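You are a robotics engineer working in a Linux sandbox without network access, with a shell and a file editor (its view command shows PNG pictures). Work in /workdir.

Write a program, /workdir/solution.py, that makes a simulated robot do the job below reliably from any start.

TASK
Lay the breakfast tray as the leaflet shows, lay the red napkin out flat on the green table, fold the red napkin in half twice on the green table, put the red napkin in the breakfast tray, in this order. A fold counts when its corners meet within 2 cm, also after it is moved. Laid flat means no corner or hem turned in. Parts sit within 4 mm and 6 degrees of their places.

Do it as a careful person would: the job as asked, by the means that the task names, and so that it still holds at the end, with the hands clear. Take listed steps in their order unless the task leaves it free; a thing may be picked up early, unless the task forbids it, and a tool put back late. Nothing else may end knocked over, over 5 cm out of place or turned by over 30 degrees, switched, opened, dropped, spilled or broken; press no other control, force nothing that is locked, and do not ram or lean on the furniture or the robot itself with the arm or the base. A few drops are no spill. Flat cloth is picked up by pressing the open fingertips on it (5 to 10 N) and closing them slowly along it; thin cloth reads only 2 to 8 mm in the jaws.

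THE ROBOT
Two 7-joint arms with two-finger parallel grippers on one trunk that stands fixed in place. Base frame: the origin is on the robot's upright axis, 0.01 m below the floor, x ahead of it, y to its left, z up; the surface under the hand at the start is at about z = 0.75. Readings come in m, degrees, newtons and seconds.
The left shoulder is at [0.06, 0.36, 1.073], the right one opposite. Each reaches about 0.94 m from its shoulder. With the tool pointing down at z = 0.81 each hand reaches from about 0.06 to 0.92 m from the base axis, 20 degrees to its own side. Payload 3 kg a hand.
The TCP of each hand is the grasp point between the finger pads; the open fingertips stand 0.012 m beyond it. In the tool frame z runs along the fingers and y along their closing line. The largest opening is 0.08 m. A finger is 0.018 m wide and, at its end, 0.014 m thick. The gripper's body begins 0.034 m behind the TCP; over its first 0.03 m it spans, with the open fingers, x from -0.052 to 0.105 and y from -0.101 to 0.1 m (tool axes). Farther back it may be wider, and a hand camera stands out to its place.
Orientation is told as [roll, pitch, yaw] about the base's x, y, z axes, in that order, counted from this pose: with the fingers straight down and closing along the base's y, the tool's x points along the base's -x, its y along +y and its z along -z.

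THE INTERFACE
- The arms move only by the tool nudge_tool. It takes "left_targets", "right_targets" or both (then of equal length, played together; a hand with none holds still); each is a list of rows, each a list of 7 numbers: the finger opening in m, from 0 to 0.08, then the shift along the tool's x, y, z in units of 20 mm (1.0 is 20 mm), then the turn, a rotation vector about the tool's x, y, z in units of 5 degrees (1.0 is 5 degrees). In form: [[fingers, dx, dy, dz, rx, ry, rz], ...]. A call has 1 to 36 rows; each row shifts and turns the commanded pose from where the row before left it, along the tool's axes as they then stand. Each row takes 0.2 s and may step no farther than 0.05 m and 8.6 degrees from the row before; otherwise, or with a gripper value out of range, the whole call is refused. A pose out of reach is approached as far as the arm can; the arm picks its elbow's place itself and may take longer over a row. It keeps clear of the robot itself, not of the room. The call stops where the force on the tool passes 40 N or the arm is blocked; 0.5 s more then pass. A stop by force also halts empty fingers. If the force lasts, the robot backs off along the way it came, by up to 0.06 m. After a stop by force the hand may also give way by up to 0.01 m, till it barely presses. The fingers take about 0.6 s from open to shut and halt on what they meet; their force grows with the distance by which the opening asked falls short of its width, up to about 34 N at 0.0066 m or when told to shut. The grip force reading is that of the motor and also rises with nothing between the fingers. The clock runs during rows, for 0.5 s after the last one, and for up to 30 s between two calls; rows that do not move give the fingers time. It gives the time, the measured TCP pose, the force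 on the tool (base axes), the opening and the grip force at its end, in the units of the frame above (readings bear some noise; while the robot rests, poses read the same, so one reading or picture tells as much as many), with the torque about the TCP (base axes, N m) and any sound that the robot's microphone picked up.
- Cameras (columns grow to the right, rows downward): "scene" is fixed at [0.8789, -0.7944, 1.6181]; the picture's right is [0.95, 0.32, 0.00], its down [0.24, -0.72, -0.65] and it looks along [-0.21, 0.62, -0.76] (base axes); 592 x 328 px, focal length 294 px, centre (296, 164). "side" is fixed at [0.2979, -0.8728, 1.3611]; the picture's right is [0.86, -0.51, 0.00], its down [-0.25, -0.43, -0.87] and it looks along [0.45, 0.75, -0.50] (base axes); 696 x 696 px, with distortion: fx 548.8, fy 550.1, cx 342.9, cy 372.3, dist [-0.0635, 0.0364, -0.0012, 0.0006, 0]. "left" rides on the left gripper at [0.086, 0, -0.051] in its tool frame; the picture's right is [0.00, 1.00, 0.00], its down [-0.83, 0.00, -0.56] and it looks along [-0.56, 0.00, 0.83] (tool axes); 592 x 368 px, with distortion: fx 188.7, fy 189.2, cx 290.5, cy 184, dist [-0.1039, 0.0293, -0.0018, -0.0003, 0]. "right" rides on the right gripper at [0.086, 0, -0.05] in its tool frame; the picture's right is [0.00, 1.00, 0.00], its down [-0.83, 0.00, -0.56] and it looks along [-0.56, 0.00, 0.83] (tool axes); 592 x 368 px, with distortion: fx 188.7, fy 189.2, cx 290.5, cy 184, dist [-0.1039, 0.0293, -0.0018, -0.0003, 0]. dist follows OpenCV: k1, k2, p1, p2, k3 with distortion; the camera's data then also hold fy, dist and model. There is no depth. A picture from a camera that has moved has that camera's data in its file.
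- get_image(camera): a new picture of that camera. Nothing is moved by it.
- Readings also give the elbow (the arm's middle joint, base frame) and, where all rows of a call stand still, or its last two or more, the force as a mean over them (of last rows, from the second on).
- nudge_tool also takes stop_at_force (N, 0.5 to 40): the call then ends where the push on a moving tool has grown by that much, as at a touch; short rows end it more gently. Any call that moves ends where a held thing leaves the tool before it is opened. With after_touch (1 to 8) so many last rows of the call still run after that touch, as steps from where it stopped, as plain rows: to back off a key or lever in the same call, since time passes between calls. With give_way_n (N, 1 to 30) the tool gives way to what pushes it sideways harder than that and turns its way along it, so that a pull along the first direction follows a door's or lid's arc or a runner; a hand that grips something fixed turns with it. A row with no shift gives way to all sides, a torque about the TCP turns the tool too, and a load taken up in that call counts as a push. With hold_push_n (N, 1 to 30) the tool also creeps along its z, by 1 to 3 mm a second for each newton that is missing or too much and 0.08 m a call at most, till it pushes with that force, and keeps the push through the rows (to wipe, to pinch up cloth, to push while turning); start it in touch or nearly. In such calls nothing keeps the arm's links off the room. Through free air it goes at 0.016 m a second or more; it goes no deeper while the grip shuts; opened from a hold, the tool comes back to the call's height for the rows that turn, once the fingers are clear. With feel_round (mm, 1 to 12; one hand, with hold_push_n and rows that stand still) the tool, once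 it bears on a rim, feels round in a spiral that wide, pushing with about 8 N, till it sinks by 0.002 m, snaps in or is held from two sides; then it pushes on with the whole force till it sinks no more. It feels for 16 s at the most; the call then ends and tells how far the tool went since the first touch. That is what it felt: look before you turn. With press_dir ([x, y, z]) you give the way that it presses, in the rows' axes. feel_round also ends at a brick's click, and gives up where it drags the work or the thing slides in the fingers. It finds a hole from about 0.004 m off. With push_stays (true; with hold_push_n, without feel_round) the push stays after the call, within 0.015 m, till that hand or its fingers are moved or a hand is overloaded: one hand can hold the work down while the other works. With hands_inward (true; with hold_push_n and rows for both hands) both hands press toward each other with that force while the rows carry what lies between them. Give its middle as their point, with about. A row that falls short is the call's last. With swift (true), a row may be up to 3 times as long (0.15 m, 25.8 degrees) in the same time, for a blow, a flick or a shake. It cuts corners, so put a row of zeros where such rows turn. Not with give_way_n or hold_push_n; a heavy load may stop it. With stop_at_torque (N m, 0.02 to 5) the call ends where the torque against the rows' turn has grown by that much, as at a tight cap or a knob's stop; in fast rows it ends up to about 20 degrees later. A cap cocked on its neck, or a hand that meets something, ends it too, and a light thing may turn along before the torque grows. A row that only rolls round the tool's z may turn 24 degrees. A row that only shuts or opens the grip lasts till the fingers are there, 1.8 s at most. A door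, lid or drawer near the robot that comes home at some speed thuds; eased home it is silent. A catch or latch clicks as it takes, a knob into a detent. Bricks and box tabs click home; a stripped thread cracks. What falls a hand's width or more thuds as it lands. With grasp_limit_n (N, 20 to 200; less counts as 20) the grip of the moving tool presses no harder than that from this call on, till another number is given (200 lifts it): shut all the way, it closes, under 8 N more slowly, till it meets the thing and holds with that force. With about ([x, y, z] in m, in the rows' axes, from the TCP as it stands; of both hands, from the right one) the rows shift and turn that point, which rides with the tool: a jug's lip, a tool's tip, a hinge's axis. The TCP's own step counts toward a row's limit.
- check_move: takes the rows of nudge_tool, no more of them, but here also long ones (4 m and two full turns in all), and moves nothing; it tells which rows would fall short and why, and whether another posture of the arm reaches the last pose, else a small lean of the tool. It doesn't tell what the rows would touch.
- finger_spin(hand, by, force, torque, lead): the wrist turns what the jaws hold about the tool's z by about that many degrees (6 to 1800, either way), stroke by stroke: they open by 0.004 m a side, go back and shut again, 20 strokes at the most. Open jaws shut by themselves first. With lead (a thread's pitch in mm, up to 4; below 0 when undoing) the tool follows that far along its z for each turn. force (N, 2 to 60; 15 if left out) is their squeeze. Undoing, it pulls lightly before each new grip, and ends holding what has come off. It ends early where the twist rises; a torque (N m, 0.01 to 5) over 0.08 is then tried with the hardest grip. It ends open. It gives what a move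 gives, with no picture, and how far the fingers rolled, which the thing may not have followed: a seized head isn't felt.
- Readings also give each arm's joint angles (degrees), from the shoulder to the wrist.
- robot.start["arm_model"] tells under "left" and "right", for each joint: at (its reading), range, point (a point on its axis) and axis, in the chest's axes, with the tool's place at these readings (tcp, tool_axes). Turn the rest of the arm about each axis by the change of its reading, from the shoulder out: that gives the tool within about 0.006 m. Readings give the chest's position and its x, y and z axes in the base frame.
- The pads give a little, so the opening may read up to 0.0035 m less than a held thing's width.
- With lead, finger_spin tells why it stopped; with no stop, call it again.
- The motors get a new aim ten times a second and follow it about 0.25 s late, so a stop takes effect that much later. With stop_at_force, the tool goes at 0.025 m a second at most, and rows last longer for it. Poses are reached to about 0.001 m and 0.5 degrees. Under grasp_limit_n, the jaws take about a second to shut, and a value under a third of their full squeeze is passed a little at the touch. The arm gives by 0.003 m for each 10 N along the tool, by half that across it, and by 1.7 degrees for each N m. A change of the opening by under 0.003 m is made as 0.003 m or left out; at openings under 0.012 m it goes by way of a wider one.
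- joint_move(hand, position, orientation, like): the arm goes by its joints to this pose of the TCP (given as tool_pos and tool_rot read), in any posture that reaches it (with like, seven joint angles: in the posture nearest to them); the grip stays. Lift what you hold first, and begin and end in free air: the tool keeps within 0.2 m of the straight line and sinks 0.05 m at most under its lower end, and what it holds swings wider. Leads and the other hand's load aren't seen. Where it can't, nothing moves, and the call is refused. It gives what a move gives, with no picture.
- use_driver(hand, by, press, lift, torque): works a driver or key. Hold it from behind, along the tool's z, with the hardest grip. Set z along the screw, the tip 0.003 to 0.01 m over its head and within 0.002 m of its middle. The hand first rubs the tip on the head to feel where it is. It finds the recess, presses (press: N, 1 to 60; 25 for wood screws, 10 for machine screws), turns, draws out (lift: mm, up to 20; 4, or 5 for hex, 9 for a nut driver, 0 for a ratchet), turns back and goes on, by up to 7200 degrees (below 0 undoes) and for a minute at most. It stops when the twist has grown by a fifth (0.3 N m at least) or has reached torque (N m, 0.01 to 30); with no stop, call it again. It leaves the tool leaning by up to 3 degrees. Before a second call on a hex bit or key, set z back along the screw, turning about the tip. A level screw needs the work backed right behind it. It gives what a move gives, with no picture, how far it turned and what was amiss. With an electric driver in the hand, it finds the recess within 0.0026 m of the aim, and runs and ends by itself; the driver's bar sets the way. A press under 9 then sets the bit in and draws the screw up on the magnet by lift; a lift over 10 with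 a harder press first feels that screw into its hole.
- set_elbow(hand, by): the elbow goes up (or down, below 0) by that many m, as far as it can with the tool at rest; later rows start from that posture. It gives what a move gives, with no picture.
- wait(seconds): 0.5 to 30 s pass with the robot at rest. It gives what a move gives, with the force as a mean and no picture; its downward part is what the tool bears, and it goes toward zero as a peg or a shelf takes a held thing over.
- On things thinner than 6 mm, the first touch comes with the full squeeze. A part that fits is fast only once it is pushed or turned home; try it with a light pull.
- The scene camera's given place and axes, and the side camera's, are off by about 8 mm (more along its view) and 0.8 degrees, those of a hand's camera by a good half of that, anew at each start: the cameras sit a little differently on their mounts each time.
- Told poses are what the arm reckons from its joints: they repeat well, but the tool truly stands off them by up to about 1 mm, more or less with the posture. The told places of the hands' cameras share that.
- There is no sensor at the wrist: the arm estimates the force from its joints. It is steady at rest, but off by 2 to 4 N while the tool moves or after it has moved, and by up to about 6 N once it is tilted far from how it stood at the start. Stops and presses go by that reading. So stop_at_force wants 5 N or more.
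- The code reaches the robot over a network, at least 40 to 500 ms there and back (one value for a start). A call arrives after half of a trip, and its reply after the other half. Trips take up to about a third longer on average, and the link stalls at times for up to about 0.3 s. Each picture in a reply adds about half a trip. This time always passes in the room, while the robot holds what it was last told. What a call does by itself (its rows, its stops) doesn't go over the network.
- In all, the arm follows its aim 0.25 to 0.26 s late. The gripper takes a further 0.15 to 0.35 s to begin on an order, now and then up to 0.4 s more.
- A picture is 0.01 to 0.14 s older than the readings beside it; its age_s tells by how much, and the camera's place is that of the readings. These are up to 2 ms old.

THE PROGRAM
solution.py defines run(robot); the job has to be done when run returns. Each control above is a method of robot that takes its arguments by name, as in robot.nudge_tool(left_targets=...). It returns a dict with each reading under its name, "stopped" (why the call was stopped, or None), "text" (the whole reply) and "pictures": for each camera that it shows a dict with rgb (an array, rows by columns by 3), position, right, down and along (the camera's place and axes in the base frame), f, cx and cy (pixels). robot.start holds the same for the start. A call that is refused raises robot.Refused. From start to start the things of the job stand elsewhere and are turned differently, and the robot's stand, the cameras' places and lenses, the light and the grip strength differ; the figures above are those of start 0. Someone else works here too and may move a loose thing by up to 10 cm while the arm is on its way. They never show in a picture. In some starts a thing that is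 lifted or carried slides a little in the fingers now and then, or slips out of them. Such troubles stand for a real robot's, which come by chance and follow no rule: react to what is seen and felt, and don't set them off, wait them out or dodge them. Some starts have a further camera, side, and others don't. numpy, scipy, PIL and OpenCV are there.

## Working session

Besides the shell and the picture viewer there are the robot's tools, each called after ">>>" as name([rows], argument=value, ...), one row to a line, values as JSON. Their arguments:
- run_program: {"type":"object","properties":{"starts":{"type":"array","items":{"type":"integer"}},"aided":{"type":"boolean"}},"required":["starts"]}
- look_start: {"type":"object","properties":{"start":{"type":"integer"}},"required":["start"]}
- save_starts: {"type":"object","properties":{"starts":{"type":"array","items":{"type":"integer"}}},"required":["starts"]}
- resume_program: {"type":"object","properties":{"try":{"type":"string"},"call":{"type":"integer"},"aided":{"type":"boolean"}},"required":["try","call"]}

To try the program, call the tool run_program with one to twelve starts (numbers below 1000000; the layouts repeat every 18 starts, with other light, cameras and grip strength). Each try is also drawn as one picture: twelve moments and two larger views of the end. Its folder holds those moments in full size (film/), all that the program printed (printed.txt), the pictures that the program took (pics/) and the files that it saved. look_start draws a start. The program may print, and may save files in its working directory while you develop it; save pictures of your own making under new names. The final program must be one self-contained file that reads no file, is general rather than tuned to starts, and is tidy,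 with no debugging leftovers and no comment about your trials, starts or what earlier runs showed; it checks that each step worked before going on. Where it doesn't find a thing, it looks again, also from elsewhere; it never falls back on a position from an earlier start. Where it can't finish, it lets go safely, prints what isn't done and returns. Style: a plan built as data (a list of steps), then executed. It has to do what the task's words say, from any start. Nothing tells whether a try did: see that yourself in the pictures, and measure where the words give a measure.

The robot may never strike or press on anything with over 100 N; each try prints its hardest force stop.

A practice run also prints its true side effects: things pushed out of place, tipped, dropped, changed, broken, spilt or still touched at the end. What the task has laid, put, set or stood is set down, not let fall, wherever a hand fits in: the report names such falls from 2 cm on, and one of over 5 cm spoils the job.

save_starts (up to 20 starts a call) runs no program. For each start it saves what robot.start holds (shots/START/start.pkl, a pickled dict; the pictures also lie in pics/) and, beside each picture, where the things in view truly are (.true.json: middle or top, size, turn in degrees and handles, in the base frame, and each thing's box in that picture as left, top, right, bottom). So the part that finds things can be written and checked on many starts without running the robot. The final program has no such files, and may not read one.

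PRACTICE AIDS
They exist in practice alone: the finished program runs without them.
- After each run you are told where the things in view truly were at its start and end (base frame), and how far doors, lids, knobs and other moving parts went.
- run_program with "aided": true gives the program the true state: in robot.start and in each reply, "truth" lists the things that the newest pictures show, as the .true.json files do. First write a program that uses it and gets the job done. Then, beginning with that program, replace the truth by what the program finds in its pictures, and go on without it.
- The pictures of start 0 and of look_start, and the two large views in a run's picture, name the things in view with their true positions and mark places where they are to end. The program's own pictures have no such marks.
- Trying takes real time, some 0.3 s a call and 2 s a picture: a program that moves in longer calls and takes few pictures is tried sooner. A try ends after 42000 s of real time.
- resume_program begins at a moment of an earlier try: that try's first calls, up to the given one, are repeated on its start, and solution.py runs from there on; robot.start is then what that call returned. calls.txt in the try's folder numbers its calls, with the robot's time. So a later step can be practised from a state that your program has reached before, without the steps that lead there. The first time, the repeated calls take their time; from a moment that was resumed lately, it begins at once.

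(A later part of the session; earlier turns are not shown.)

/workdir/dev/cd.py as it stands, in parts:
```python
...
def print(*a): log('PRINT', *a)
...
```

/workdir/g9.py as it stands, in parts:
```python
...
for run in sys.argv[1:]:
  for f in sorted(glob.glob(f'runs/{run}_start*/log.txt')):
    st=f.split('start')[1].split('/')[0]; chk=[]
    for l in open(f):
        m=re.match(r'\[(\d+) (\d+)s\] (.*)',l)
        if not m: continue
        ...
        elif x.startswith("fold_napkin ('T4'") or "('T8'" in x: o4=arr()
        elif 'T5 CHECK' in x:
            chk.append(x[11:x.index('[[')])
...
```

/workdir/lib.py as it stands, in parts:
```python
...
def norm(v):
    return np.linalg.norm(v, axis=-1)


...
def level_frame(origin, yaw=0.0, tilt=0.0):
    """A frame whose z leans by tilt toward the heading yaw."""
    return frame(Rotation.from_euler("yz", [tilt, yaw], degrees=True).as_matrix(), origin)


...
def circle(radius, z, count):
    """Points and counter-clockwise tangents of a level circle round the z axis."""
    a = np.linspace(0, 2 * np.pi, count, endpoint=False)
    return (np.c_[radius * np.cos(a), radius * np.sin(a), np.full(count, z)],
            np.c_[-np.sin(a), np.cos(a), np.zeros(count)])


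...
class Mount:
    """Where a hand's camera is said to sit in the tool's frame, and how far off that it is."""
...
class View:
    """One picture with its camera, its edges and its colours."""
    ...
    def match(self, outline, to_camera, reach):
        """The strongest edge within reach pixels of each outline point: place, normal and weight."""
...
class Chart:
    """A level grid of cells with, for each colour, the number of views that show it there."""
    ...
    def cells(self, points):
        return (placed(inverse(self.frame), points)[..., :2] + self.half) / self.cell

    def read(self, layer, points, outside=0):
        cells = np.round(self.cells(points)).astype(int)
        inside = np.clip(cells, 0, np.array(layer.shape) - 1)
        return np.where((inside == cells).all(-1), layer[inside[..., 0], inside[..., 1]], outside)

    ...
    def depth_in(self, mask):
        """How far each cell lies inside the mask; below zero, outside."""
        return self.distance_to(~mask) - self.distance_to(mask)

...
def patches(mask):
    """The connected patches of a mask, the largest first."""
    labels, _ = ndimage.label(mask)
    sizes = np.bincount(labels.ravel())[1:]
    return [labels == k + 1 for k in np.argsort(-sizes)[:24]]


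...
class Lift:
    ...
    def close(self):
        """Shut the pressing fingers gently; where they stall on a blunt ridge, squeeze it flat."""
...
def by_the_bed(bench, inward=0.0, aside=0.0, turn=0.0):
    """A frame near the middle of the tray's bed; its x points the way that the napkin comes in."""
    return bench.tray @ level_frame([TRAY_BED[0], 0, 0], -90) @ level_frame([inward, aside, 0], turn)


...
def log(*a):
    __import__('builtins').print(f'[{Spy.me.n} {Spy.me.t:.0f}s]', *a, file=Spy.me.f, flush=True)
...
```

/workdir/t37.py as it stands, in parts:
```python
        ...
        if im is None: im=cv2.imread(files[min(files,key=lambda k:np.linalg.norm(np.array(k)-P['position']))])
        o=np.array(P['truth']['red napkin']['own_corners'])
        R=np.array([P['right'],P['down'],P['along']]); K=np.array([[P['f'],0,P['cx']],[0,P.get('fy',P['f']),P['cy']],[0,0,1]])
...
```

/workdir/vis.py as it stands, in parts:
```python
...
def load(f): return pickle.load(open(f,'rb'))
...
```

View /workdir/pics/a.png

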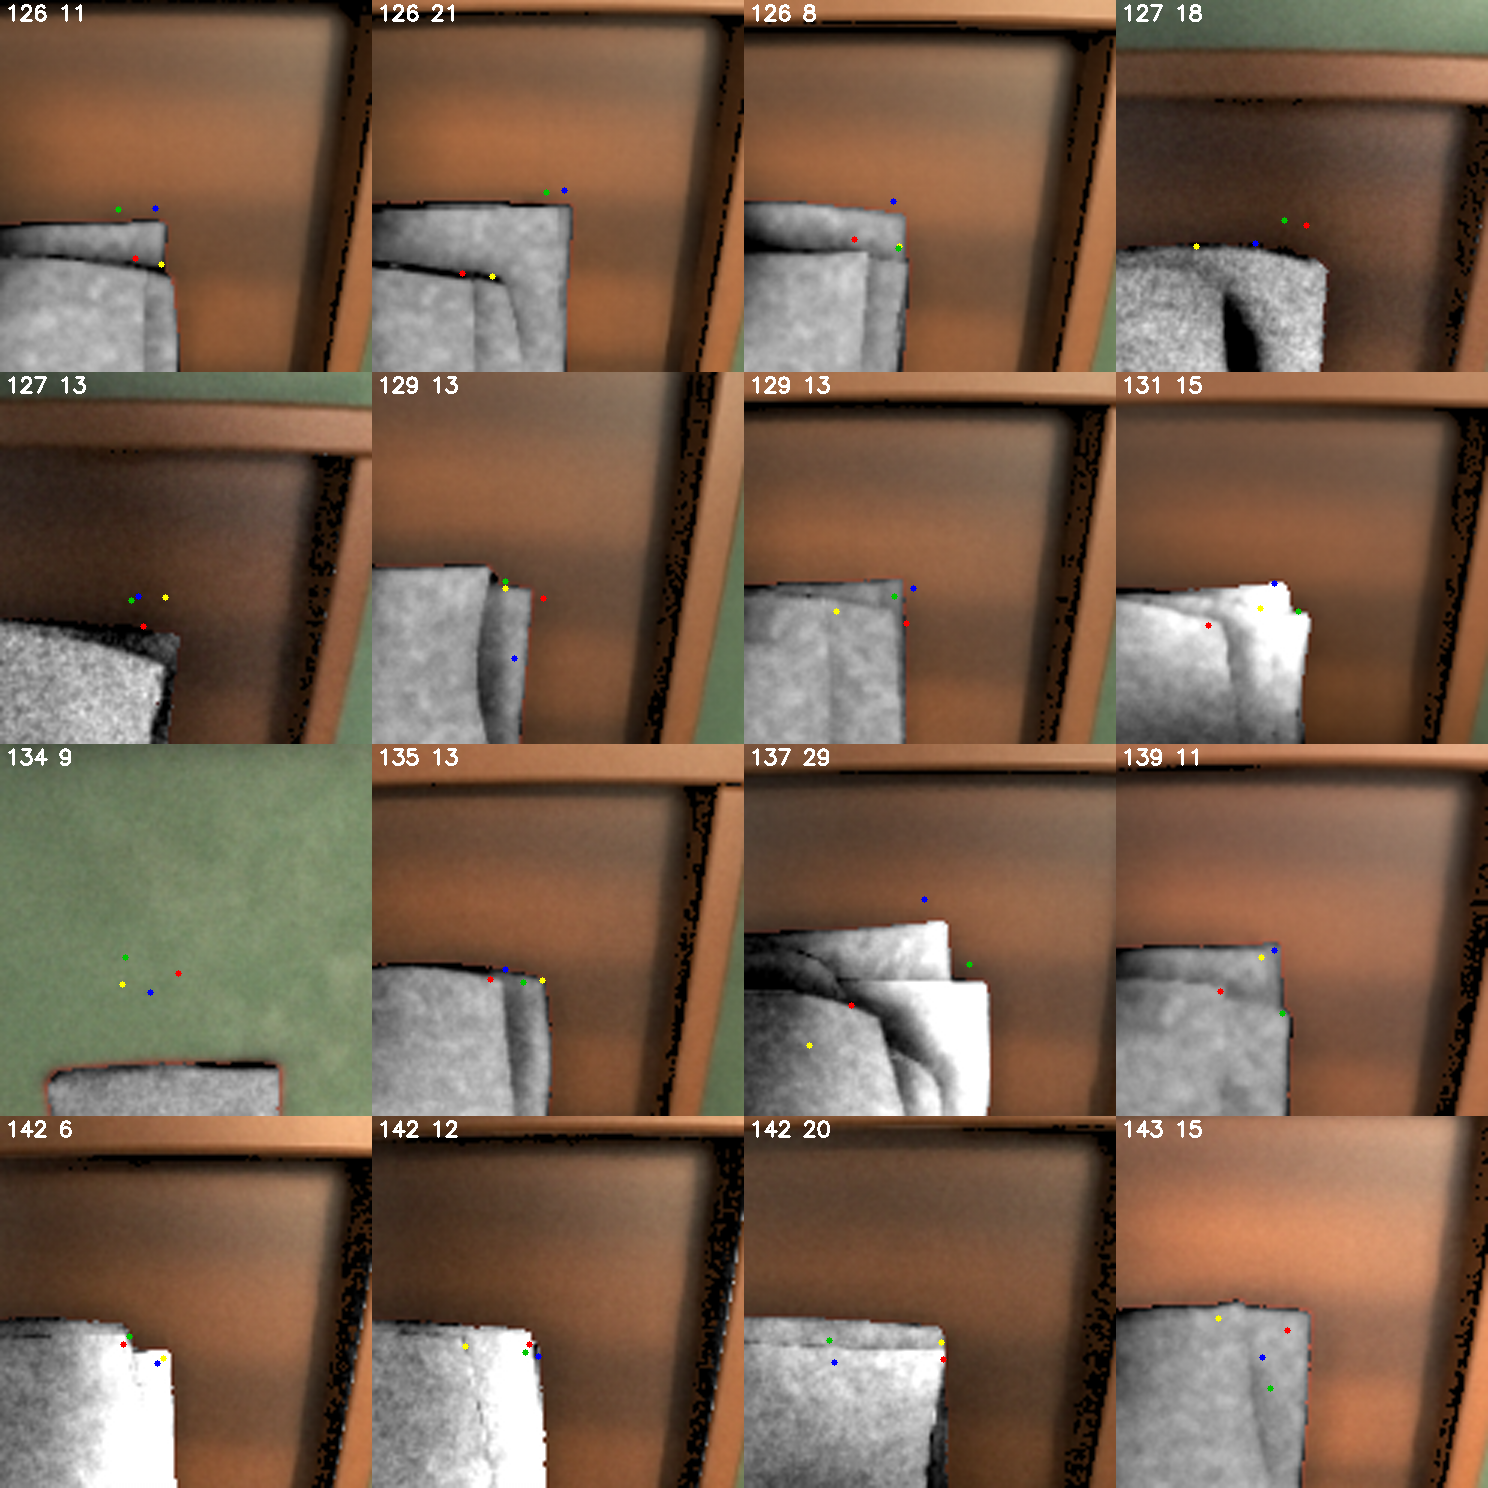

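```bash
cd /workdir && cat build.sh && cat > t38.py <<'E'
"""t38.py RUNS: collect the close-ups in the tray -> close.pkl"""
import sys,pickle,glob,re,json,numpy as np,cv2
S=[]
for run in sys.argv[1:]:
  for d in sorted(glob.glob(f'runs/{run}_start*')):
    D=pickle.load(open(d+'/data.pkl','rb')); files={}
    for f in glob.glob(d+'/pics/*_right.json'): files[f[:-4]+'png']=np.array(json.load(open(f))['position'])
    for n in re.findall(r'\[(\d+) \d+s\] CLOSE',open(d+'/log.txt').read()):
        P=dict(D['pics'][int(n)]); c=sorted(files,key=lambda k:np.linalg.norm(files[k]-P['position']))
        print(d,n,[(k[-14:],round(1e3*np.linalg.norm(files[k]-P['position']),2)) for k in c[:3]])
        P['rgb']=cv2.imread(c[0])[...,::-1]; S.append((d[5:],P,D['mount']['right'],D['tray'],D['table']))
pickle.dump(S,open('close.pkl','wb'))
E
python3 t38.py 153; grep -n "TRAY_FLOOR\b" src/*.py | head -5; sed -n 1,204p src/50_arms.py
```

```text
#!/bin/sh
# build.sh [extra dev files]: concatenates src/*.py (+ dev files) into solution.py
cd /workdir && cat src/*.py "$@" > solution.py && cat src/*.py dev/debug.py > lib.py && python3 -m py_compile solution.py
python3 /workdir/lint.py
runs/153_start126 651 [('/706_right.png', np.float64(0.0)), ('1328_right.png', np.float64(1.36)), ('/946_right.png', np.float64(6.3))]
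runs/153_start126 884 [('/946_right.png', np.float64(0.0)), ('/706_right.png', np.float64(6.3)), ('1328_right.png', np.float64(7.13))]
runs/153_start126 1259 [('1328_right.png', np.float64(0.0)), ('/706_right.png', np.float64(1.36)), ('/946_right.png', np.float64(7.13))]
runs/153_start127 849 [('/908_right.png', np.float64(0.0)), ('1386_right.png', np.float64(0.64)), ('/178_right.png', np.float64(141.87))]
runs/153_start127 1317 [('1386_right.png', np.float64(0.0)), ('/908_right.png', np.float64(0.64)), ('/178_right.png', np.float64(141.36))]
runs/153_start129 616 [('/669_right.png', np.float64(0.0)), ('1314_right.png', np.float64(6.36)), ('/054_right.png', np.float64(88.84))]
runs/153_start129 1247 [('1314_right.png', np.float64(0.0)), ('/669_right.png', np.float64(6.36)), ('/054_right.png', np.float64(89.08))]
runs/153_start131 669 [('/724_right.png', np.float64(0.0)), ('/118_right.png', np.float64(71.97)), ('/180_right.png', np.float64(72.42))]
runs/153_start134 503 [('/555_right.png', np.float64(0.0)), ('/103_right.png', np.float64(108.4)), ('/179_right.png', np.float64(109.43))]
runs/153_start135 1170 [('1240_right.png', np.float64(0.0)), ('/163_right.png', np.float64(89.73)), ('/086_right.png', np.float64(92.03))]
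runs/153_start137 1254 [('1324_right.png', np.float64(0.0)), ('/178_right.png', np.float64(85.62)), ('/103_right.png', np.float64(86.21))]
runs/153_start139 773 [('/829_right.png', np.float64(0.0)), ('/085_right.png', np.float64(70.29)), ('/132_right.png', np.float64(80.08))]
runs/153_start142 519 [('/570_right.png', np.float64(0.0)), ('1429_right.png', np.float64(0.79)), ('/913_right.png', np.float64(1.36))]
runs/153_start142 852 [('/913_right.png', np.float64(0.0)), ('1429_right.png', np.float64(0.81)), ('/570_right.png', np.float64(1.36))]
runs/153_start142 1359 [('1429_right.png', np.float64(0.0)), ('/570_right.png', np.float64(0.79)), ('/913_right.png', np.float64(0.81))]
runs/153_start143 779 [('/837_right.png', np.float64(0.0)), ('/246_right.png', np.float64(43.95)), ('/258_right.png', np.float64(80.03))]
src/20_shapes.py:27:TRAY_TOP, TRAY_FLOOR = 0.018, 0.006
src/20_shapes.py:28:TRAY_BED, TRAY_BED_HALF = np.array([-0.034, 0.0, TRAY_FLOOR]), 0.118
src/60_bench.py:97:        self.ground = np.select([hollow, self.on_tray], [TRAY_FLOOR, TRAY_TOP])
src/70_parts.py:244:    return on_surface(part, placed(bench.tray, [*WELLS[place][:2], TRAY_FLOOR]))
src/70_parts.py:248:    return (CUP.height + EGG.height) / 2 - EGG_IN_CUP if part is EGG else TRAY_TOP - TRAY_FLOOR
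# ---------------------------------------------------------------- moving the arms

ROW_TIME, MAX_ROWS = 0.2, 36
SIDE = {"left": 1.0, "right": -1.0}
MIRROR = {hand: np.diag([1, side, 1, 1]) for hand, side in SIDE.items()}
MIDDLE_YAW = {"left": -60.0, "right": 60.0}
WRIST_BEHIND_TCP, WRIST_OFFSET, WRIST_REACH = 0.207, 0.088, (0.235, 0.705)
# A posture is the range in which the elbow stands outward of the line to the hand, and joint angles like it.
ELBOW_UP, ELBOW_OUT = ((-0.03, 0.06), [5, 10, 10, 105, 0, 70]), ((0.08, 0.25), [-55, 35, 85, 105, -35, 80])
SQUEEZE = 21


def other(hand):
    return HANDS[1 - HANDS.index(hand)]


class Arms:
    """Moves the tools through poses given in the base frame, and takes the hands' pictures."""

    def __init__(self, robot):
        self.robot = robot
        self.state = robot.wait(seconds=0.5)
        self.aim = {hand: self.measured(hand) for hand in HANDS}
        self.gap = {hand: self.opening(hand) for hand in HANDS}
        self.mount = {}
        for hand in HANDS:
            picture = robot.get_image(camera=hand)["pictures"][hand]
            self.mount[hand] = Mount(inverse(tool_frame(self.aim[hand])) @ camera_frame(picture))
        chest = frame(np.array(self.state["chest axes"]).T, self.state["chest position"])
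        self.shoulder = {"left": placed(chest, [0.06, 0.36, 0]), "right": placed(chest, [0.06, -0.36, 0])}

    def measured(self, hand):
        return self.unwound(hand, np.r_[self.state[hand + "_tool_pos"], self.state[hand + "_tool_rot"]])

    def opening(self, hand):
        return float(np.clip(self.state[hand + "_finger_gap"], 0, OPEN))

    def shut(self, hand):
        """Shut the fingers gently; gives the width of what is between them."""
        self.jaws({hand: 0.0}, grasp_limit_n=SQUEEZE)
        return self.opening(hand)

    def force(self, hand):
        return np.array(self.state[hand + "_force"], float)

    @staticmethod
    def unwound(hand, p):
        """The pose with its yaw counted the way round that this wrist can turn."""
        return np.r_[p[:5], wrapped(p[5], MIDDLE_YAW[hand])]

    def outward(self, hand, p):
        """The level line from the shoulder to this point or pose."""
        return at_height(p[:3] - self.shoulder[hand], 0)

    def ease(self, hand, p):
        """About how far the pose lies within the arm's range; below zero it is out of reach."""
        tool = tool_frame(p)
        pointing = tool[:3, 2]
        flange = tool[:3, 3] - WRIST_BEHIND_TCP * pointing - self.shoulder[hand]
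        outward = unit(flange - (flange @ pointing) * pointing)
        stretch = norm(flange - WRIST_OFFSET * outward)
        twist = np.degrees(np.arctan2(tool[:3, 1] @ outward, -tool[:3, 0] @ outward))
        twist = abs(wrapped(twist + 45 * np.sign(MIDDLE_YAW[hand])))
        forearm = np.degrees(np.arccos(np.clip((stretch ** 2 + 0.0476) / (0.786 * stretch), -1, 1)))
        bend = angle_between(flange - WRIST_OFFSET * outward, pointing) - forearm - 12
        return min(stretch - WRIST_REACH[0], WRIST_REACH[1] - stretch, (145 - twist) / 500, (bend + 22) / 500)

    def wrist_frame(self, hand, p):
        flange = placed(tool_frame(p), [0, 0, -WRIST_BEHIND_TCP])
        return level_frame(flange, bearing(flange - self.shoulder[hand])) @ MIRROR[hand]

    def gap_between(self, poses):
        """About how far the hands and the forearms stay apart in these poses."""
        hands = [placed(tool_frame(p), HAND_BODY) for p in poses.values()]
        forearms = [placed(self.wrist_frame(hand, p), FOREARM)[:, :2] for hand, p in poses.items()]
        return min(cdist(*hands).min(), cdist(*forearms).min() - 2 * FOREARM_RADIUS)

    def elbow_outward(self, hand):
        outward = SIDE[hand] * heading(bearing(self.outward(hand, self.aim[hand])) + 90)
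        return (self.state[hand + "_elbow"] - self.shoulder[hand]) @ outward

    def set_elbow(self, hand, posture):
        """Undo the drift of the elbow and the upper arm, so that the forearms keep apart; the tool ends where it is."""
        (least, most), joints = posture
        twist = self.state[hand + "_joint angles"][2] - joints[2]
        if abs(twist) > 25 or not least < self.elbow_outward(hand) < most:
            self.swing(hand, self.aim[hand], joints)

    def swing(self, hand, p, joints):
        """Go to the pose by the joints, into a posture like this one, if the robot can."""
        with suppress(self.robot.Refused):
            self.state = self.robot.joint_move(hand=hand, position=p[:3].tolist(), orientation=p[3:].tolist(),
                                               like=joints + list(self.state[hand + "_joint angles"][len(joints):]))
            self.aim[hand] = self.measured(hand)

    def raise_elbows(self):
        """With the tools at rest, raise an elbow that has sunk toward the other arm."""
        for hand in HANDS:
            if self.elbow_outward(hand) < -0.08:
                with suppress(self.robot.Refused):
                    self.state = self.robot.set_elbow(hand=hand, by=0.2)
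                    self.aim[hand] = self.measured(hand)

    def steps(self, paths, speed):
        """For each hand, its aim and then one pose a row along its path; the hands keep time."""
        stops = {hand: [self.aim[hand]] + [self.unwound(hand, p) for p in path] for hand, path in paths.items()}
        legs = np.array([np.diff(way, axis=0) for way in stops.values()])
        rows = np.maximum(norm(legs[..., :3]) / (speed * ROW_TIME), abs(legs[..., 3:]).sum(-1) / 8.4)
        counts = np.maximum(np.ceil(rows.max(axis=0) - 1e-6), 1).astype(int)
        return {hand: np.vstack([way[0]] + [np.linspace(a, b, n + 1)[1:] for a, b, n in zip(way, way[1:], counts)])
                for hand, way in stops.items()}

    def rows(self, hand, poses):
        frames = [tool_frame(p) for p in poses]
        changes = [inverse(a) @ b for a, b in zip(frames, frames[1:])]
        return [np.r_[self.gap[hand], change[:3, 3] / 0.02,
                      Rotation.from_matrix(change[:3, :3]).as_rotvec(degrees=True) / 5].tolist()
                for change in changes]

    def can_follow(self, paths):
        targets = {}
        for hand, poses in self.steps(paths, 0.24).items():
            some = np.unique(np.linspace(0, len(poses) - 1, MAX_ROWS).round().astype(int))
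            targets[hand + "_targets"] = self.rows(hand, poses[some])
        return "would fall short" not in self.robot.check_move(**targets)["text"]

    def follow(self, paths, speed, **options):
        """Play the paths; gives why the robot stopped on the way, or None. A small shortfall is made good."""
        steps = self.steps(paths, speed)
        for first in range(0, len(next(iter(steps.values()))) - 1, MAX_ROWS):
            chunk = {hand: poses[first:first + MAX_ROWS + 1] for hand, poses in steps.items()}
            short = self.play(chunk, options)
            if short and not self.state["stopped"] and all(norm((self.aim[hand] - poses[-1])[:3]) < 0.06
                                                           for hand, poses in chunk.items()):
                short = self.play(self.steps({hand: poses[-1:] for hand, poses in chunk.items()}, 0.05), options)
            if self.state["stopped"] or short:
                return self.state["stopped"] or "the arm fell short"
        return None

    def play(self, steps, options):
        """Make one call of these steps; tells whether an arm fell short."""
        self.state = self.robot.nudge_tool(
            **{hand + "_targets": self.rows(hand, poses) for hand, poses in steps.items()}, **options)
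        arrived = [self.take_aim(hand, poses) for hand, poses in steps.items()]
        return not all(arrived) and "out of reach" in self.state["text"]

    def take_aim(self, hand, poses):
        """Keep track of the commanded pose after a call; tells whether the tool got to the last pose."""
        now = self.measured(hand)
        miss = now - poses[-1]
        close = norm(miss[:3]) < 0.003 and norm(miss[3:]) < 1.5 and not self.state["stopped"]
        self.aim[hand] = poses[-1] + (0.15 if close else 1.0) * miss
        return norm(miss[:3]) < 0.012 and norm(miss[3:]) < 5

    def move(self, paths, speed=0.24, **options):
        stopped = self.follow(paths, speed, **options)
        if stopped:
            raise Blocked(stopped)

    def go(self, hand, *poses, speed=0.24):
        self.move({hand: poses}, speed)

    def touch(self, hand, goal, force=6, speed=0.012):
        """Move toward the goal till the tool meets something; tells whether it did."""
        return self.follow({hand: [goal]}, speed, stop_at_force=force) is not None

    def jaws(self, gaps, rows=1, pause=0, slides=None, **options):
        """After a pause of rows, bring the fingers of these hands to these openings over so many rows,
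        while the hands slide that far along their closing lines."""
        targets = {}
        for hand, gap in gaps.items():
            table = np.zeros((pause + rows, 7))
            table[:, 0] = np.r_[[self.gap[hand]] * pause, np.linspace(self.opening(hand), gap, rows + 1)[1:]]
            table[pause:, 2] = slides[hand] / rows / 0.02 if slides else 0
            targets[hand + "_targets"] = table.tolist()
        self.state = self.robot.nudge_tool(**targets, **options)
        self.gap.update(gaps)
        self.aim.update({hand: self.measured(hand) for hand in slides or ()})

    def glide(self, paths, gap):
        """Follow short paths slowly and as far as the arms can, while the fingers go evenly to this opening.

        Cloth that gives way between the fingers feels as if it had left them; the hands then go on.
        """
        steps, targets = self.steps(paths, 0.05), {}
        for hand, poses in steps.items():
            table = np.array(self.rows(hand, poses))
            table[:, 0] = np.linspace(self.gap[hand], gap, len(poses))[1:]
            targets[hand + "_targets"], self.gap[hand] = table.tolist(), gap
        self.state = self.robot.nudge_tool(**targets, grasp_limit_n=SQUEEZE)
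        for hand, poses in steps.items():
            self.take_aim(hand, poses)
        if "left the tool" in (self.state["stopped"] or ""):
            self.follow({hand: path[-1:] for hand, path in paths.items()}, 0.02)
        elif self.state["stopped"]:
            raise Blocked(self.state["stopped"])

    def rest(self, seconds):
        self.state = self.robot.wait(seconds=seconds)

    def look(self, hand):
        return View(self.robot.get_image(camera=hand)["pictures"][hand], self.mount[hand], self.opening(hand))
```

```bash
cd /workdir && cat src/60_bench.py
```

```text
# ---------------------------------------------------------------- the workplace

TALL, LOW, HEAP = 0.28, 0.02, 0.07
OVER_THINGS = 0.13
STANDPOINTS = [[(0.0, 0.0, 0.34), (0.09, 0.08, 0.34)],
               [(-0.06, -0.08, 0.3), (0.12, 0.0, 0.24)],
               [(-0.05, 0.14, 0.24), (0.12, 0.15, 0.24), (0.0, -0.12, 0.34)]]


class Bench:
    """The arms, and what is known of the table and of the things on it."""

    def __init__(self, robot):
        self.robot, self.arms = robot, Arms(robot)
        self.table = self.table_half = self.tray = self.chart = self.heights = None
        self.views, self.parts, self.laid, self.tried = [], {}, set(), []
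        self.napkin, self.facing, self.last_held, self.outcomes = None, 0.0, [], []

    @property
    def top(self):
        return self.table[2, 3]

    def get_bearings(self):
        """Find the table and the tray, and calibrate the hands' cameras."""
        arms = self.arms
        if min(arms.gap.values()) < OPEN:
            arms.jaws(dict.fromkeys(HANDS, OPEN))
        first = [arms.look(hand) for hand in HANDS]
        scene = View(self.robot.get_image(camera="scene")["pictures"]["scene"])
        self.table, self.table_half = find_table(first + [scene], 0.75)
        views = self.look_from_above()
        for pair in zip(first, views):
            calibrate_on_pads(pair)
        self.table, self.table_half = find_table(views, self.top)
        tray = find_tray(views, Chart(views, self.table, self.table_half - 0.02, 0.003))
        views += self.look_at_tray(tray)
        self.tray = calibrate_on_tray(views, tray)
        if support(views[2:], tray_outline, self.tray)[0] < 0.3:
            raise Setback("the tray could not be measured")
        self.table, self.table_half = find_table(views[:2], self.tray[2, 3])
        self.map_table(views[:2])

    def look_from_above(self, ahead=0.0, aside=0.0, height=0.34):
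        x, y = min(self.table[0, 3] - 0.08, 0.56) + ahead, self.table[1, 3] + 0.02 + aside
        self.arms.raise_elbows()
        self.travel({hand: pose([x - (hand == "right") * max(ahead, 0), y + 0.24 * SIDE[hand], self.top + height],
                                0, 20) for hand in HANDS})
        return [self.arms.look(hand) for hand in HANDS]

    def look_around(self, standpoints):
        return [view for standpoint in standpoints for view in self.look_from_above(*standpoint)]

    def look_at_tray(self, tray):
        views = []
        for point, yaw, lean in (([0.05, 0, 0.15], 0, 15), ([0.06, 0.05, 0.13], 60, 0)):
            self.arms.go("right", pose(placed(tray, point), bearing(tray[:, 0]) + yaw, lean))
            views.append(self.arms.look("right"))
        return views

    def survey(self, standpoints):
        """Look over the whole table, measure the tray and chart what stands where."""
        views = self.look_around(standpoints)
        if support(views, tray_border, self.tray)[0] < 0.4:
            tray = find_tray(views, Chart(views, self.table, self.table_half - 0.02, 0.003))
            tray[2, 3] = self.top
            self.note_tray(tray)
        close = self.look_at_tray(self.tray)
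        for view, part in product(close, self.laid):
            view.ignore(placed(self.parts[part], part.skin))
        _, tray = best_shift(close, tray_outline, self.tray, square_of_shifts(0.006, 0.001))
        self.note_tray(refined(close, tray_outline, tray, [0.003, 0.003, 0, 0, 0, 1], (4, 2)))
        self.map_table(views)

    def follow_tray(self, views):
        """Measure the tray anew by what shows of its border, in case it was nudged."""
        turned = [self.tray @ level_frame([0, 0, 0], turn) for turn in range(-9, 10, 3)]
        score, tray = max((best_shift(views, tray_border, tray, square_of_shifts(0.045, 0.003)) for tray in turned),
                          key=lambda result: result[0])
        if score < 0.25:
            raise Setback("the tray is not in view")
        self.note_tray(refined(views, tray_border, tray, [0.005, 0.005, 0, 0, 0, 2], (4, 2)))
        self.map_table(self.views)

    def note_tray(self, tray):
        for part in self.laid:
            self.parts[part] = tray @ inverse(self.tray) @ self.parts[part]
        self.tray = tray

    def map_table(self, views):
        """Chart the table: how high the tray, the leaflet and other things stand on it."""
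        self.views = views
        self.chart = chart = Chart(views, self.table, self.table_half - 0.012, 0.003)
        in_tray = placed(inverse(self.tray), chart.points)[..., :2]
        self.on_tray = (abs(in_tray) < TRAY_HALF + 0.004).all(-1)
        hollow = (abs(in_tray - TRAY_BED[:2]) < TRAY_BED_HALF).all(-1)
        hollow |= np.any([norm(in_tray - well[:2]) < 0.004 for well in WELLS], axis=0)
        self.ground = np.select([hollow, self.on_tray], [TRAY_FLOOR, TRAY_TOP])
        others = ndimage.binary_fill_holes(~chart.bare & ~chart.cloth & ~self.on_tray) & ~chart.cloth
        self.tall = others & (chart.distance_to(chart.opened(others, 0.05)) < 0.025)
        leaning = np.minimum(LOW + 3.2 * chart.cell * np.cumsum(self.tall, axis=0), TALL)
        low = chart.opened(others & chart.covered & (chart.distance_to(chart.cloth) > 0.025), 0.006)
        self.fixed = np.select([self.tall, low], [leaning, LOW], self.ground)
        self.note_heights()

    def note_heights(self, without=None):
        """Make the maps of what a hand must stay above: with a narrow and with a wide berth."""
        heights = self.fixed.astype(np.float32)
        for part, where in sorted(self.parts.items(), key=lambda item: item[0] is not without):
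            skin = placed(where, part.skin)
            apart = norm((self.chart.points - where[:3, 3])[..., :2]) - norm((skin - where[:3, 3])[:, :2]).max()
            if part is not without:
                heights[apart < 0] = skin[:, 2].max() - self.top
            elif skin[:, 2].min() < self.top + 0.003:
                heights[(apart < 0.03) & ~self.tall & ~self.on_tray] = 0
        self.heights = [cv2.dilate(heights, cv2.getStructuringElement(cv2.MORPH_ELLIPSE, (n, n))) for n in (3, 7, 13)]

    def clearance(self, points, berth=0):
        return (points[..., 2] - self.top - self.chart.read(self.heights[berth], points)).min()

    def room(self, hand, p):
        """By how much the pose is within reach, and the hand and its wrist clear of things and of the wall behind."""
        body = np.vstack([placed(tool_frame(p), HAND_BODY), placed(self.arms.wrist_frame(hand, p), UNDER_WRIST)])
        return min(self.arms.ease(hand, p), self.clearance(body, 1) - 0.008, self.before_wall(body).min())

    def before_wall(self, points):
        return self.table_half[0] - 0.005 - (points - self.table[:3, 3]) @ self.table[:3, 0]

    def within_edges(self, points):
        return (self.table_half - abs(placed(inverse(self.table), points)[..., :2])).min(axis=-1)

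    def reaching(self, hand, point, yaw):
        """The pose at this point with the fingers down, or leaning no more than it takes to have room there."""
        upright, outward = pose(point, yaw), self.arms.outward(hand, point)
        if self.room(hand, upright) > 0.004:
            return upright
        poses = [pose(point, yaw, lean) for lean in sorted(range(-18, 25, 3), key=abs)]
        if point[2] > self.top + 0.09 and norm(outward) > 0.5:
            poses += [tipped(upright, outward, tilt) for tilt in range(3, 61, 3)]
        return max(poses, key=lambda p: min(self.room(hand, p), 0.006))

    def times_tried(self, p):
        """How often fingers have stood about like this of late, to no avail."""
        return sum(norm(q[:2] - p[:2]) < 0.025 and abs(wrapped(q[5] - p[5], 0, 180)) < 25 for q in self.tried)

    def aloft(self, hand, p, height):
        """The pose raised to at least this height, and moved in or out as far as the arm needs there."""
        up, outward = at_height(p, max(p[2], self.top + height)), np.r_[unit(self.arms.outward(hand, p)), 0, 0, 0]
        return max((up + by * outward for by in (0, 0.02, -0.02, 0.04, -0.04)),
                   key=lambda q: min(self.arms.ease(hand, q), 0.005))

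    def route(self, hand, goal, height):
        """Up, across and down to the goal, in a bow toward the robot if something tall is in the way."""
        start, goal = self.arms.aim[hand], self.arms.unwound(hand, goal)
        up, over = (self.aloft(hand, p, height) for p in (start, goal))
        for bow in (0.0, 0.06, 0.12, 0.2):
            back = np.r_[-bow * self.table[:3, 0], 0, 0, 0]
            way = [up, 0.8 * up + 0.2 * over + back, 0.2 * up + 0.8 * over + back, over]
            passed = np.vstack([np.linspace(a, b, 8)[1:] for a, b in zip(way, way[1:])])[2:-3]
            if self.heights is None or min(self.clearance(placed(tool_frame(p), HAND_BODY), 1) for p in passed) > 0:
                break
        return way + [goal]

    def travel(self, goals, height=OVER_THINGS, speed=0.24):
        self.arms.move({hand: self.route(hand, goal, height) for hand, goal in goals.items()}, speed)

    def untangle(self):
        """Bring the hands apart and up, and the arms into a plain posture. A wrist bent backward rises only outstretched."""
        arms = self.arms
        arms.raise_elbows()
        apart = np.r_[0.025 * unit(arms.aim["left"][:2] - arms.aim["right"][:2]), 0, 0, 0, 0]
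        arms.follow({hand: [arms.aim[hand] + side * apart] for hand, side in SIDE.items()}, 0.05)
        for hand in HANDS:
            up = self.aloft(hand, pose(arms.aim[hand][:3], arms.aim[hand][5]), 0.34)
            if arms.state[hand + "_joint angles"][5] < 0:
                up = tipped(up, arms.outward(hand, up), 55)
            arms.follow({hand: [up]}, 0.1)
            if arms.aim[hand][2] > self.top + 0.3:
                arms.swing(hand, self.reaching(hand, up[:3], MIDDLE_YAW[hand]), ELBOW_UP[1])

    def parked(self, hand):
        return pose([0.36, min(0.54 * SIDE[hand], max(self.table[1, 3] + 0.6, 0.36)), self.top + 0.34])

    def send(self, hand, goal, **options):
        """Bring one hand to the goal and the other one out of its way."""
        idle = other(hand)
        if norm(self.arms.aim[idle][:2] - goal[:2]) < 0.3:
            self.travel({idle: self.parked(idle)})
        self.travel({hand: goal, idle: self.parked(idle)}, **options)
```

```bash
cd /workdir && cat > t39.py <<'E'
"""t39.py: hems in the close-ups"""
import pickle,sys
from lib import *
S=pickle.load(open('close.pkl','rb')); ims=[]
for name,P,(told,err),tray,table in S:
    m=Mount(told); m.error=err; v=View(P,m)
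    class B: pass
    b=B(); b.tray=tray; b.top=tray[2,3]
    o=np.array(P['truth']['red napkin']['own_corners'])
    f=by_the_bed(b)@level_frame([-.062,-.062,.012])
    c=Chart([v],f,(.05,.05),.0005)
    red=c.count['red']>0; depth=c.depth_in(patches(ndimage.binary_fill_holes(red))[0])
    shade=np.log(c.rgb[...,0]+10); out=[]; tiles=[]
    for ax in (0,1):
        s=shade if ax==0 else shade.T; d=depth if ax==0 else depth.T
        fine=ndimage.gaussian_filter(s,(1.2,6),order=(1,0)); e=abs(fine-ndimage.median_filter(fine,(21,1)))*(d>.004)
        tiles.append(e if ax==0 else e.T)
    g=np.clip((shade-np.median(shade[red]))*400+150,0,255)*red
    e=np.stack([tiles[0]*0,tiles[0],tiles[1]],-1)*255/.012
    im=np.hstack([np.stack([g]*3,-1),e.clip(0,255)+40*(abs(depth-.015)<.0004)[...,None]*[6,0,0]]).clip(0,255).astype(np.uint8)
    im=cv2.resize(im,None,fx=1.2,fy=1.2)
    for p,z in zip(c.cells(o),o[:,2].argsort().argsort()): cv2.circle(im,tuple((p[::-1]*1.2).astype(int)),2,[(255,0,0),(0,200,0),(0,255,255),(0,0,255)][z],-1)
    cv2.putText(im,name.split('start')[1]+' %d'%(1e3*np.linalg.norm(o[:,None]-o,axis=-1).max()),(5,16),0,.55,(255,255,255),1); ims.append(im)
while len(ims)%4: ims.append(ims[0]*0)
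cv2.imwrite('pics/a.png',np.vstack([np.hstack(ims[i:i+4]) for i in range(0,len(ims),4)]))
E
python3 t39.py
```

```text
(no output)
```

View /workdir/pics/a.png

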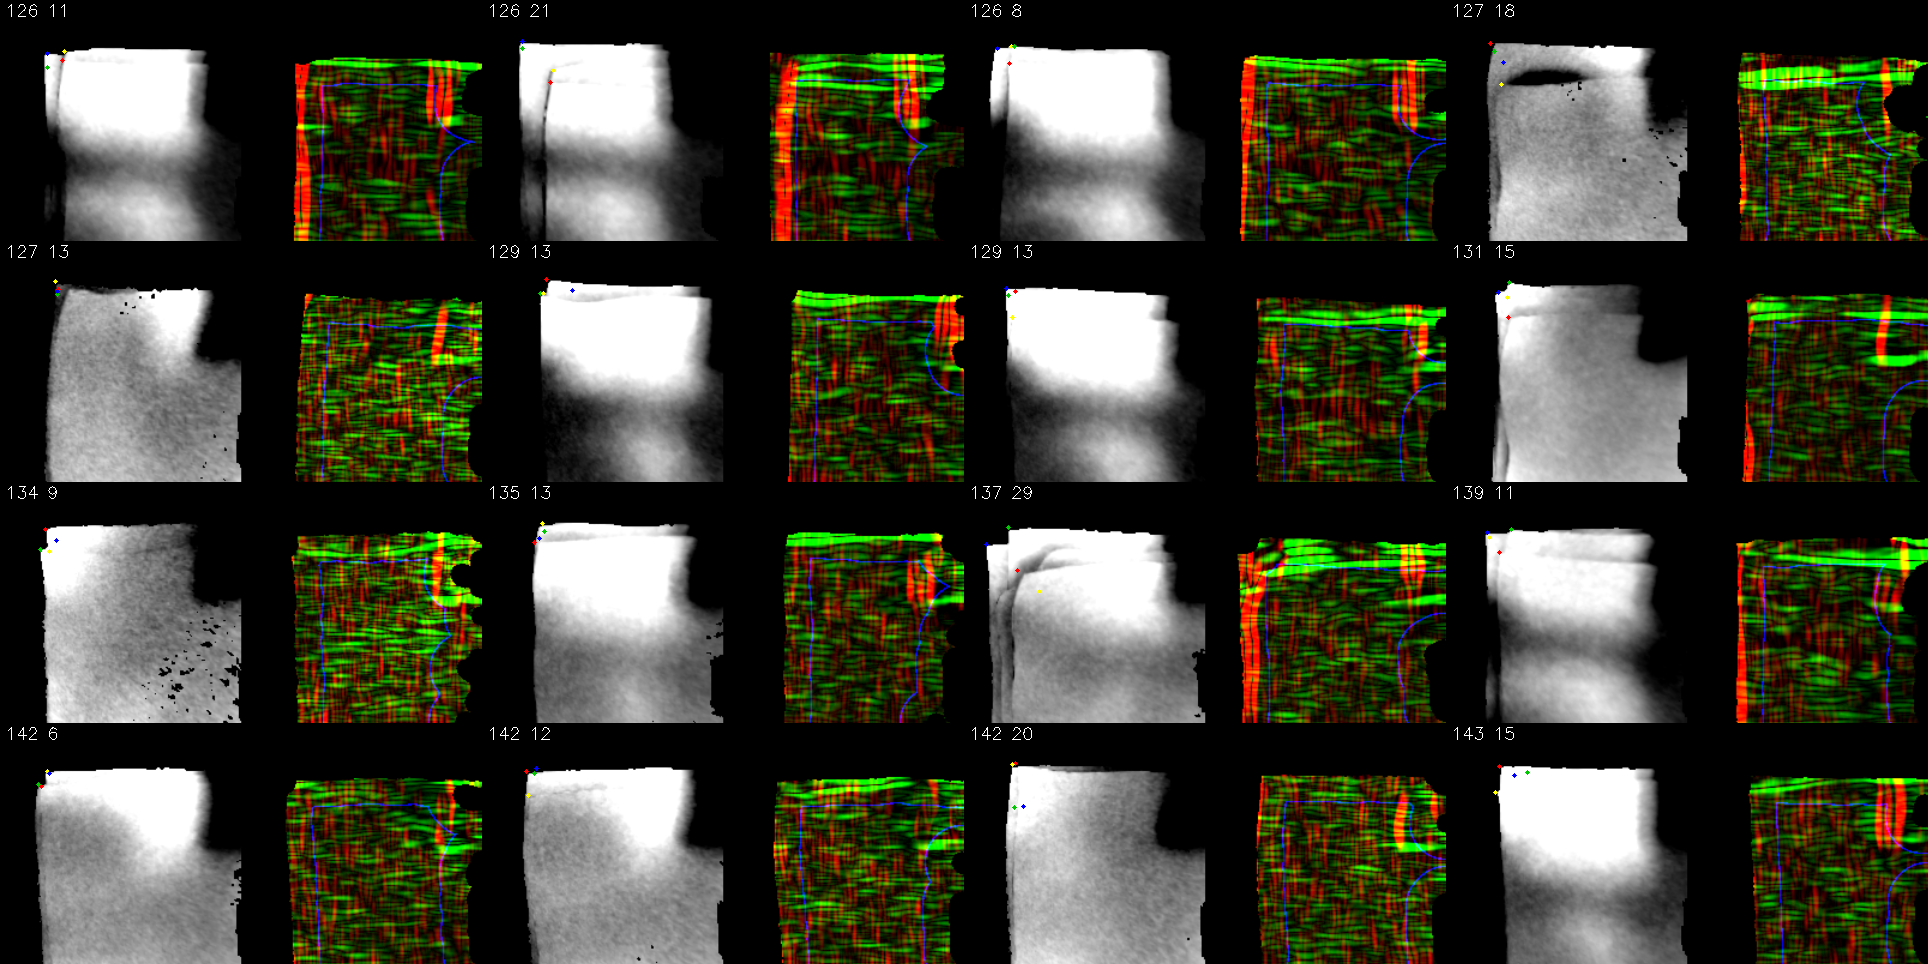

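```bash
cd /workdir && cat > g10.py <<'E'
"""g10.py RUNS: outline's front corners against the far corners seen on the way, with the truth"""
import re,glob,sys,numpy as np
for run in sys.argv[1:]:
  for f in sorted(glob.glob(f'runs/{run}_start*/log.txt')):
    st=f.split('start')[1].split('/')[0]; far=None
    for l in open(f):
        m=re.match(r'\[(\d+) (\d+)s\] (.*)',l)
        if not m: continue
        n,t,x=m.groups(); A=[np.array(eval(a)) for a in re.findall(r'\[\[[-\d, \[\]]*?\]\]',x)]
        if x.startswith('T3'): o3,far=A[:2]
        elif "('T8'" in x or "('T4'" in x: o=A[0]
        elif 'T5 CHECK' in x and far is not None:
            q=A[0][[0,3]]; k=int(x[9]); s=''
            for j in range(3-k):
                i=np.argsort(np.linalg.norm(o[:,:2]-far[j],axis=1))[:2*k]; i=i[np.argsort(o3[i,2])]
                s+=' | seen %-9s moved %-9s true %-26s %2d'%((q[j]-far[j]).tolist(),(o[i[0],:2]-o3[i[0],:2]).tolist(),str((o[i[1:],:2]-o[i[0],:2]).tolist()).replace(' ',''),np.linalg.norm(o[i][:,None]-o[i],axis=-1).max())
            if k==2: s+=' | crease '+str((q[1]-far[1]).tolist())
            print(st,n,'F%d'%k,s,x[11:x.index('[[')]); far=None
E
python3 g10.py 153 | sort -k3,3 -s | cut -c1-215
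```

```text
  File "/workdir/g10.py", line 9, in <module>
    n,t,x=m.groups(); A=[np.array(eval(a)) for a in re.findall(r'\[\[[-\d, \[\]]*?\]\]',x)]
                                  ~~~~^^^
  File "<string>", line 1
    [[[-22, 165], [-21, -165]]
    ^
SyntaxError: '[' was never closed
```

```bash
cd /workdir && sed -i 's/n,t,x=m.groups(); A=/n,t,x=m.groups()\n        if not re.search("T[3458]",x): continue\n        A=/' g10.py && python3 g10.py 153 | sort -k3,3 -s | cut -c1-215
```

```text
126 551 F1  | seen [8, 0]    moved [0, 0]    true [[-9,-2]]                   9 | seen [1, 1]    moved [0, -1]   true [[1,7]]                     8 True [184 371 186 370] 3 [4 1 5 2] 
126 784 F1  | seen [7, 0]    moved [2, 0]    true [[-6,-7]]                   9 | seen [1, -2]   moved [0, -2]   true [[1,4]]                     4 True [186 373 185 370] 2 [2 2 3 1] 
126 1159 F1  | seen [14, 0]   moved [5, -1]   true [[2,-7]]                    7 | seen [5, -3]   moved [3, 1]    true [[-5,0]]                    7 True [185 376 184 367] 3 [3 3 3 2] 
127 351 F1  | seen [1, -3]   moved [0, 0]    true [[-1,-2]]                   7 | seen [12, 1]   moved [1, 0]    true [[4,1]]                     5 True [186 375 184 370] 1 [1 2 2 4] 
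127 702 F1  | seen [8, 1]    moved [3, 2]    true [[2,0]]                     2 | seen [10, 1]   moved [1, 1]    true [[8,-4]]                    8 True [185 372 185 371] 3 [5 3 2 3] 
127 1211 F1  | seen [5, -1]   moved [-1, 0]   true [[-2,-3]]                   6 | seen [10, -1]  moved [4, -2]   true [[6,3]]                    11 True [184 376 185 365] 2 [3 4 3 6] 
129 514 F1  | seen [7, -3]   moved [6, 0]    true [[-1,-2]]                   2 | seen [4, -4]   moved [2, -1]   true [[-8,-2]]                   8 True [181 376 183 366] 3 [2 3 3 5] 
129 1146 F1  | seen [21, -4]  moved [2, 0]    true [[2,0]]                     2 | seen [1, 0]    moved [0, 0]    true [[-2,5]]                   15 True [187 378 185 367] 3 [4 3 4 2] 
131 564 F1  | seen [9, 1]    moved [2, 0]    true [[-1,-7]]                  15 | seen [-3, -3]  moved [0, 0]    true [[-3,-4]]                   7 True [185 375 184 367] 3 [7 4 4 4] 
134 397 F1  | seen [4, 0]    moved [0, 1]    true [[-1,-1]]                   1 | seen [7, -5]   moved [2, 0]    true [[8,9]]                    15 True [188 375 182 369] 3 [3 3 5 7] 
135 1066 F1  | seen [1, -1]   moved [0, -1]   true [[-7,-4]]                  16 | seen [3, 1]    moved [4, -3]   true [[1,-7]]                    7 True [185 374 185 368] 3 [3 5 2 2] 
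137 1154 F1  | seen [18, 0]   moved [0, 0]    true [[-6,-16]]                 17 | seen [0, 2]    moved [1, 0]    true [[-4,-5]]                   8 True [186 376 183 364] 6 [11  4  2  2] 
139 673 F1  | seen [4, 4]    moved [0, 0]    true [[-5,-4]]                   8 | seen [11, -8]  moved [4, 3]    true [[1,6]]                     6 True [182 375 184 374] 5 [3 2 4 4] 
142 413 F1  | seen [15, -2]  moved [3, -2]   true [[4,-9]]                   10 | seen [17, 0]   moved [37, 3]   true [[-1,3]]                    9 True [185 375 183 372] 3 [5 3 5 2] 
142 746 F1  | seen [9, -2]   moved [1, 1]    true [[4,1]]                     4 | seen [4, 0]    moved [4, 0]    true [[3,1]]                     3 True [188 371 185 373] 3 [4 4 4 4] 
142 1121 F1  | seen [21, 3]   moved [1, 0]    true [[4,6]]                    12 | seen [31, 5]   moved [5, -2]   true [[20,16]]                  27 False [187 376 187 374] 9 [ 3  4  4 14] 
142 1253 F1  | seen [19, 5]   moved [8, 0]    true [[2,-6]]                    6 | seen [5, 1]    moved [1, 3]    true [[9,1]]                     9 True [185 373 186 373] 3 [4 2 3 6] 
143 639 F1  | seen [4, -3]   moved [0, -3]   true [[1,2]]                     2 | seen [5, 2]    moved [1, 0]    true [[-6,-3]]                   6 True [186 374 184 369] 3 [3 4 3 3] 
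143 1064 F1  | seen [6, 1]    moved [3, 2]    true [[-38,-17]]                44 | seen [5, -5]   moved [2, -1]   true [[1,7]]                     7 True [183 376 185 361] 4 [3 4 4 4] 
126 616 F2  | seen [5, 1]    moved [-2, 2]   true [[-4,0],[4,-6],[3,-1]]     12 | crease [13, 1] True [176 186 192 184] 4 [3 5 7 8] 
126 849 F2  | seen [-3, 4]   moved [1, -1]   true [[-4,1],[-8,-1],[-5,4]]     8 | crease [12, 4] True [185 188 187 185] 2 [2 4 3 7] 
126 1224 F2  | seen [1, 5]    moved [2, 1]    true [[2,-7],[-2,4],[3,2]]      11 | crease [10, 2] False [183 184 195 186] 2 [ 3  2  7 11] 
127 422 F2  | seen [40, -3]  moved [3, -3]   true [[0,3],[13,5],[24,-2]]     24 | crease [7, -3] False [203 185 185 185] 2 [10  7  6  8] 
127 813 F2  | seen [26, -1]  moved [4, 0]    true [[7,7],[1,9],[15,11]]      19 | crease [8, -1] True [194 181 187 187] 1 [ 3  6  7 10] 
127 1281 F2  | seen [17, 2]   moved [1, 1]    true [[1,1],[5,2],[7,2]]        13 | crease [1, -3] True [188 186 191 185] 1 [2 5 7 7] 
129 581 F2  | seen [2, 8]    moved [2, 1]    true [[-2,10],[1,16],[7,12]]    16 | crease [9, 2] False [188 182 194 188] 3 [ 2  3  6 13] 
129 1212 F2  | seen [16, 1]   moved [1, 0]    true [[-3,0],[-6,2],[1,1]]       8 | crease [1, -3] True [188 185 190 191] 1 [7 2 8 6] 
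131 631 F2  | seen [2, 4]    moved [1, 1]    true [[7,-5],[5,-2],[3,-1]]      8 | crease [1, 1] True [183 184 187 185] 1 [6 3 5 4] 
134 465 F2  | seen [18, 10]  moved [2, -1]   true [[-3,8],[2,5],[8,4]]       11 | crease [8, -2] True [190 182 190 188] 2 [ 8  5  5 10] 
135 1135 F2  | seen [6, 3]    moved [0, 1]    true [[6,-2],[9,0],[1,5]]       13 | crease [12, 1] True [193 184 186 187] 2 [ 5  7  6 10] 
137 1219 F2  | seen [2, 6]    moved [0, 0]    true [[8,-6],[-14,-12],[-4,-1]] 22 | crease [3, 0] True [188 183 190 186] 3 [10  6  6  6] 
139 738 F2  | seen [17, 3]   moved [3, 0]    true [[-1,0],[1,3],[6,-2]]       7 | crease [11, 0] True [190 186 189 189] 1 [7 2 5 8] 
142 481 F2  | seen [2, 6]    moved [0, 1]    true [[3,4],[-1,9],[0,8]]        9 | crease [0, -5] True [186 186 190 189] 2 [5 4 7 7] 
142 814 F2  | seen [12, 5]   moved [-2, 2]   true [[-1,4],[-8,8],[2,9]]      12 | crease [-2, -6] True [186 184 189 191] 2 [5 2 9 5] 
142 1321 F2  | seen [51, -2]  moved [20, -5]  true [[4,6],[25,4],[24,7]]      26 | crease [8, -11] True [190 185 192 192] 9 [ 6  3  4 12] 
143 744 F2  | seen [4, 0]    moved [1, 2]    true [[3,-4],[-3,10],[7,9]]     15 | crease [12, -2] True [189 186 186 188] 3 [ 1  6  6 11] 
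143 1130 F2  | seen [4, 11]   moved [2, 3]    true [[-6,2],[-18,-36],[-3,11]] 49 | crease [16, 7] False [182 183 192 191] 8 [ 5  2  7 15] 
```

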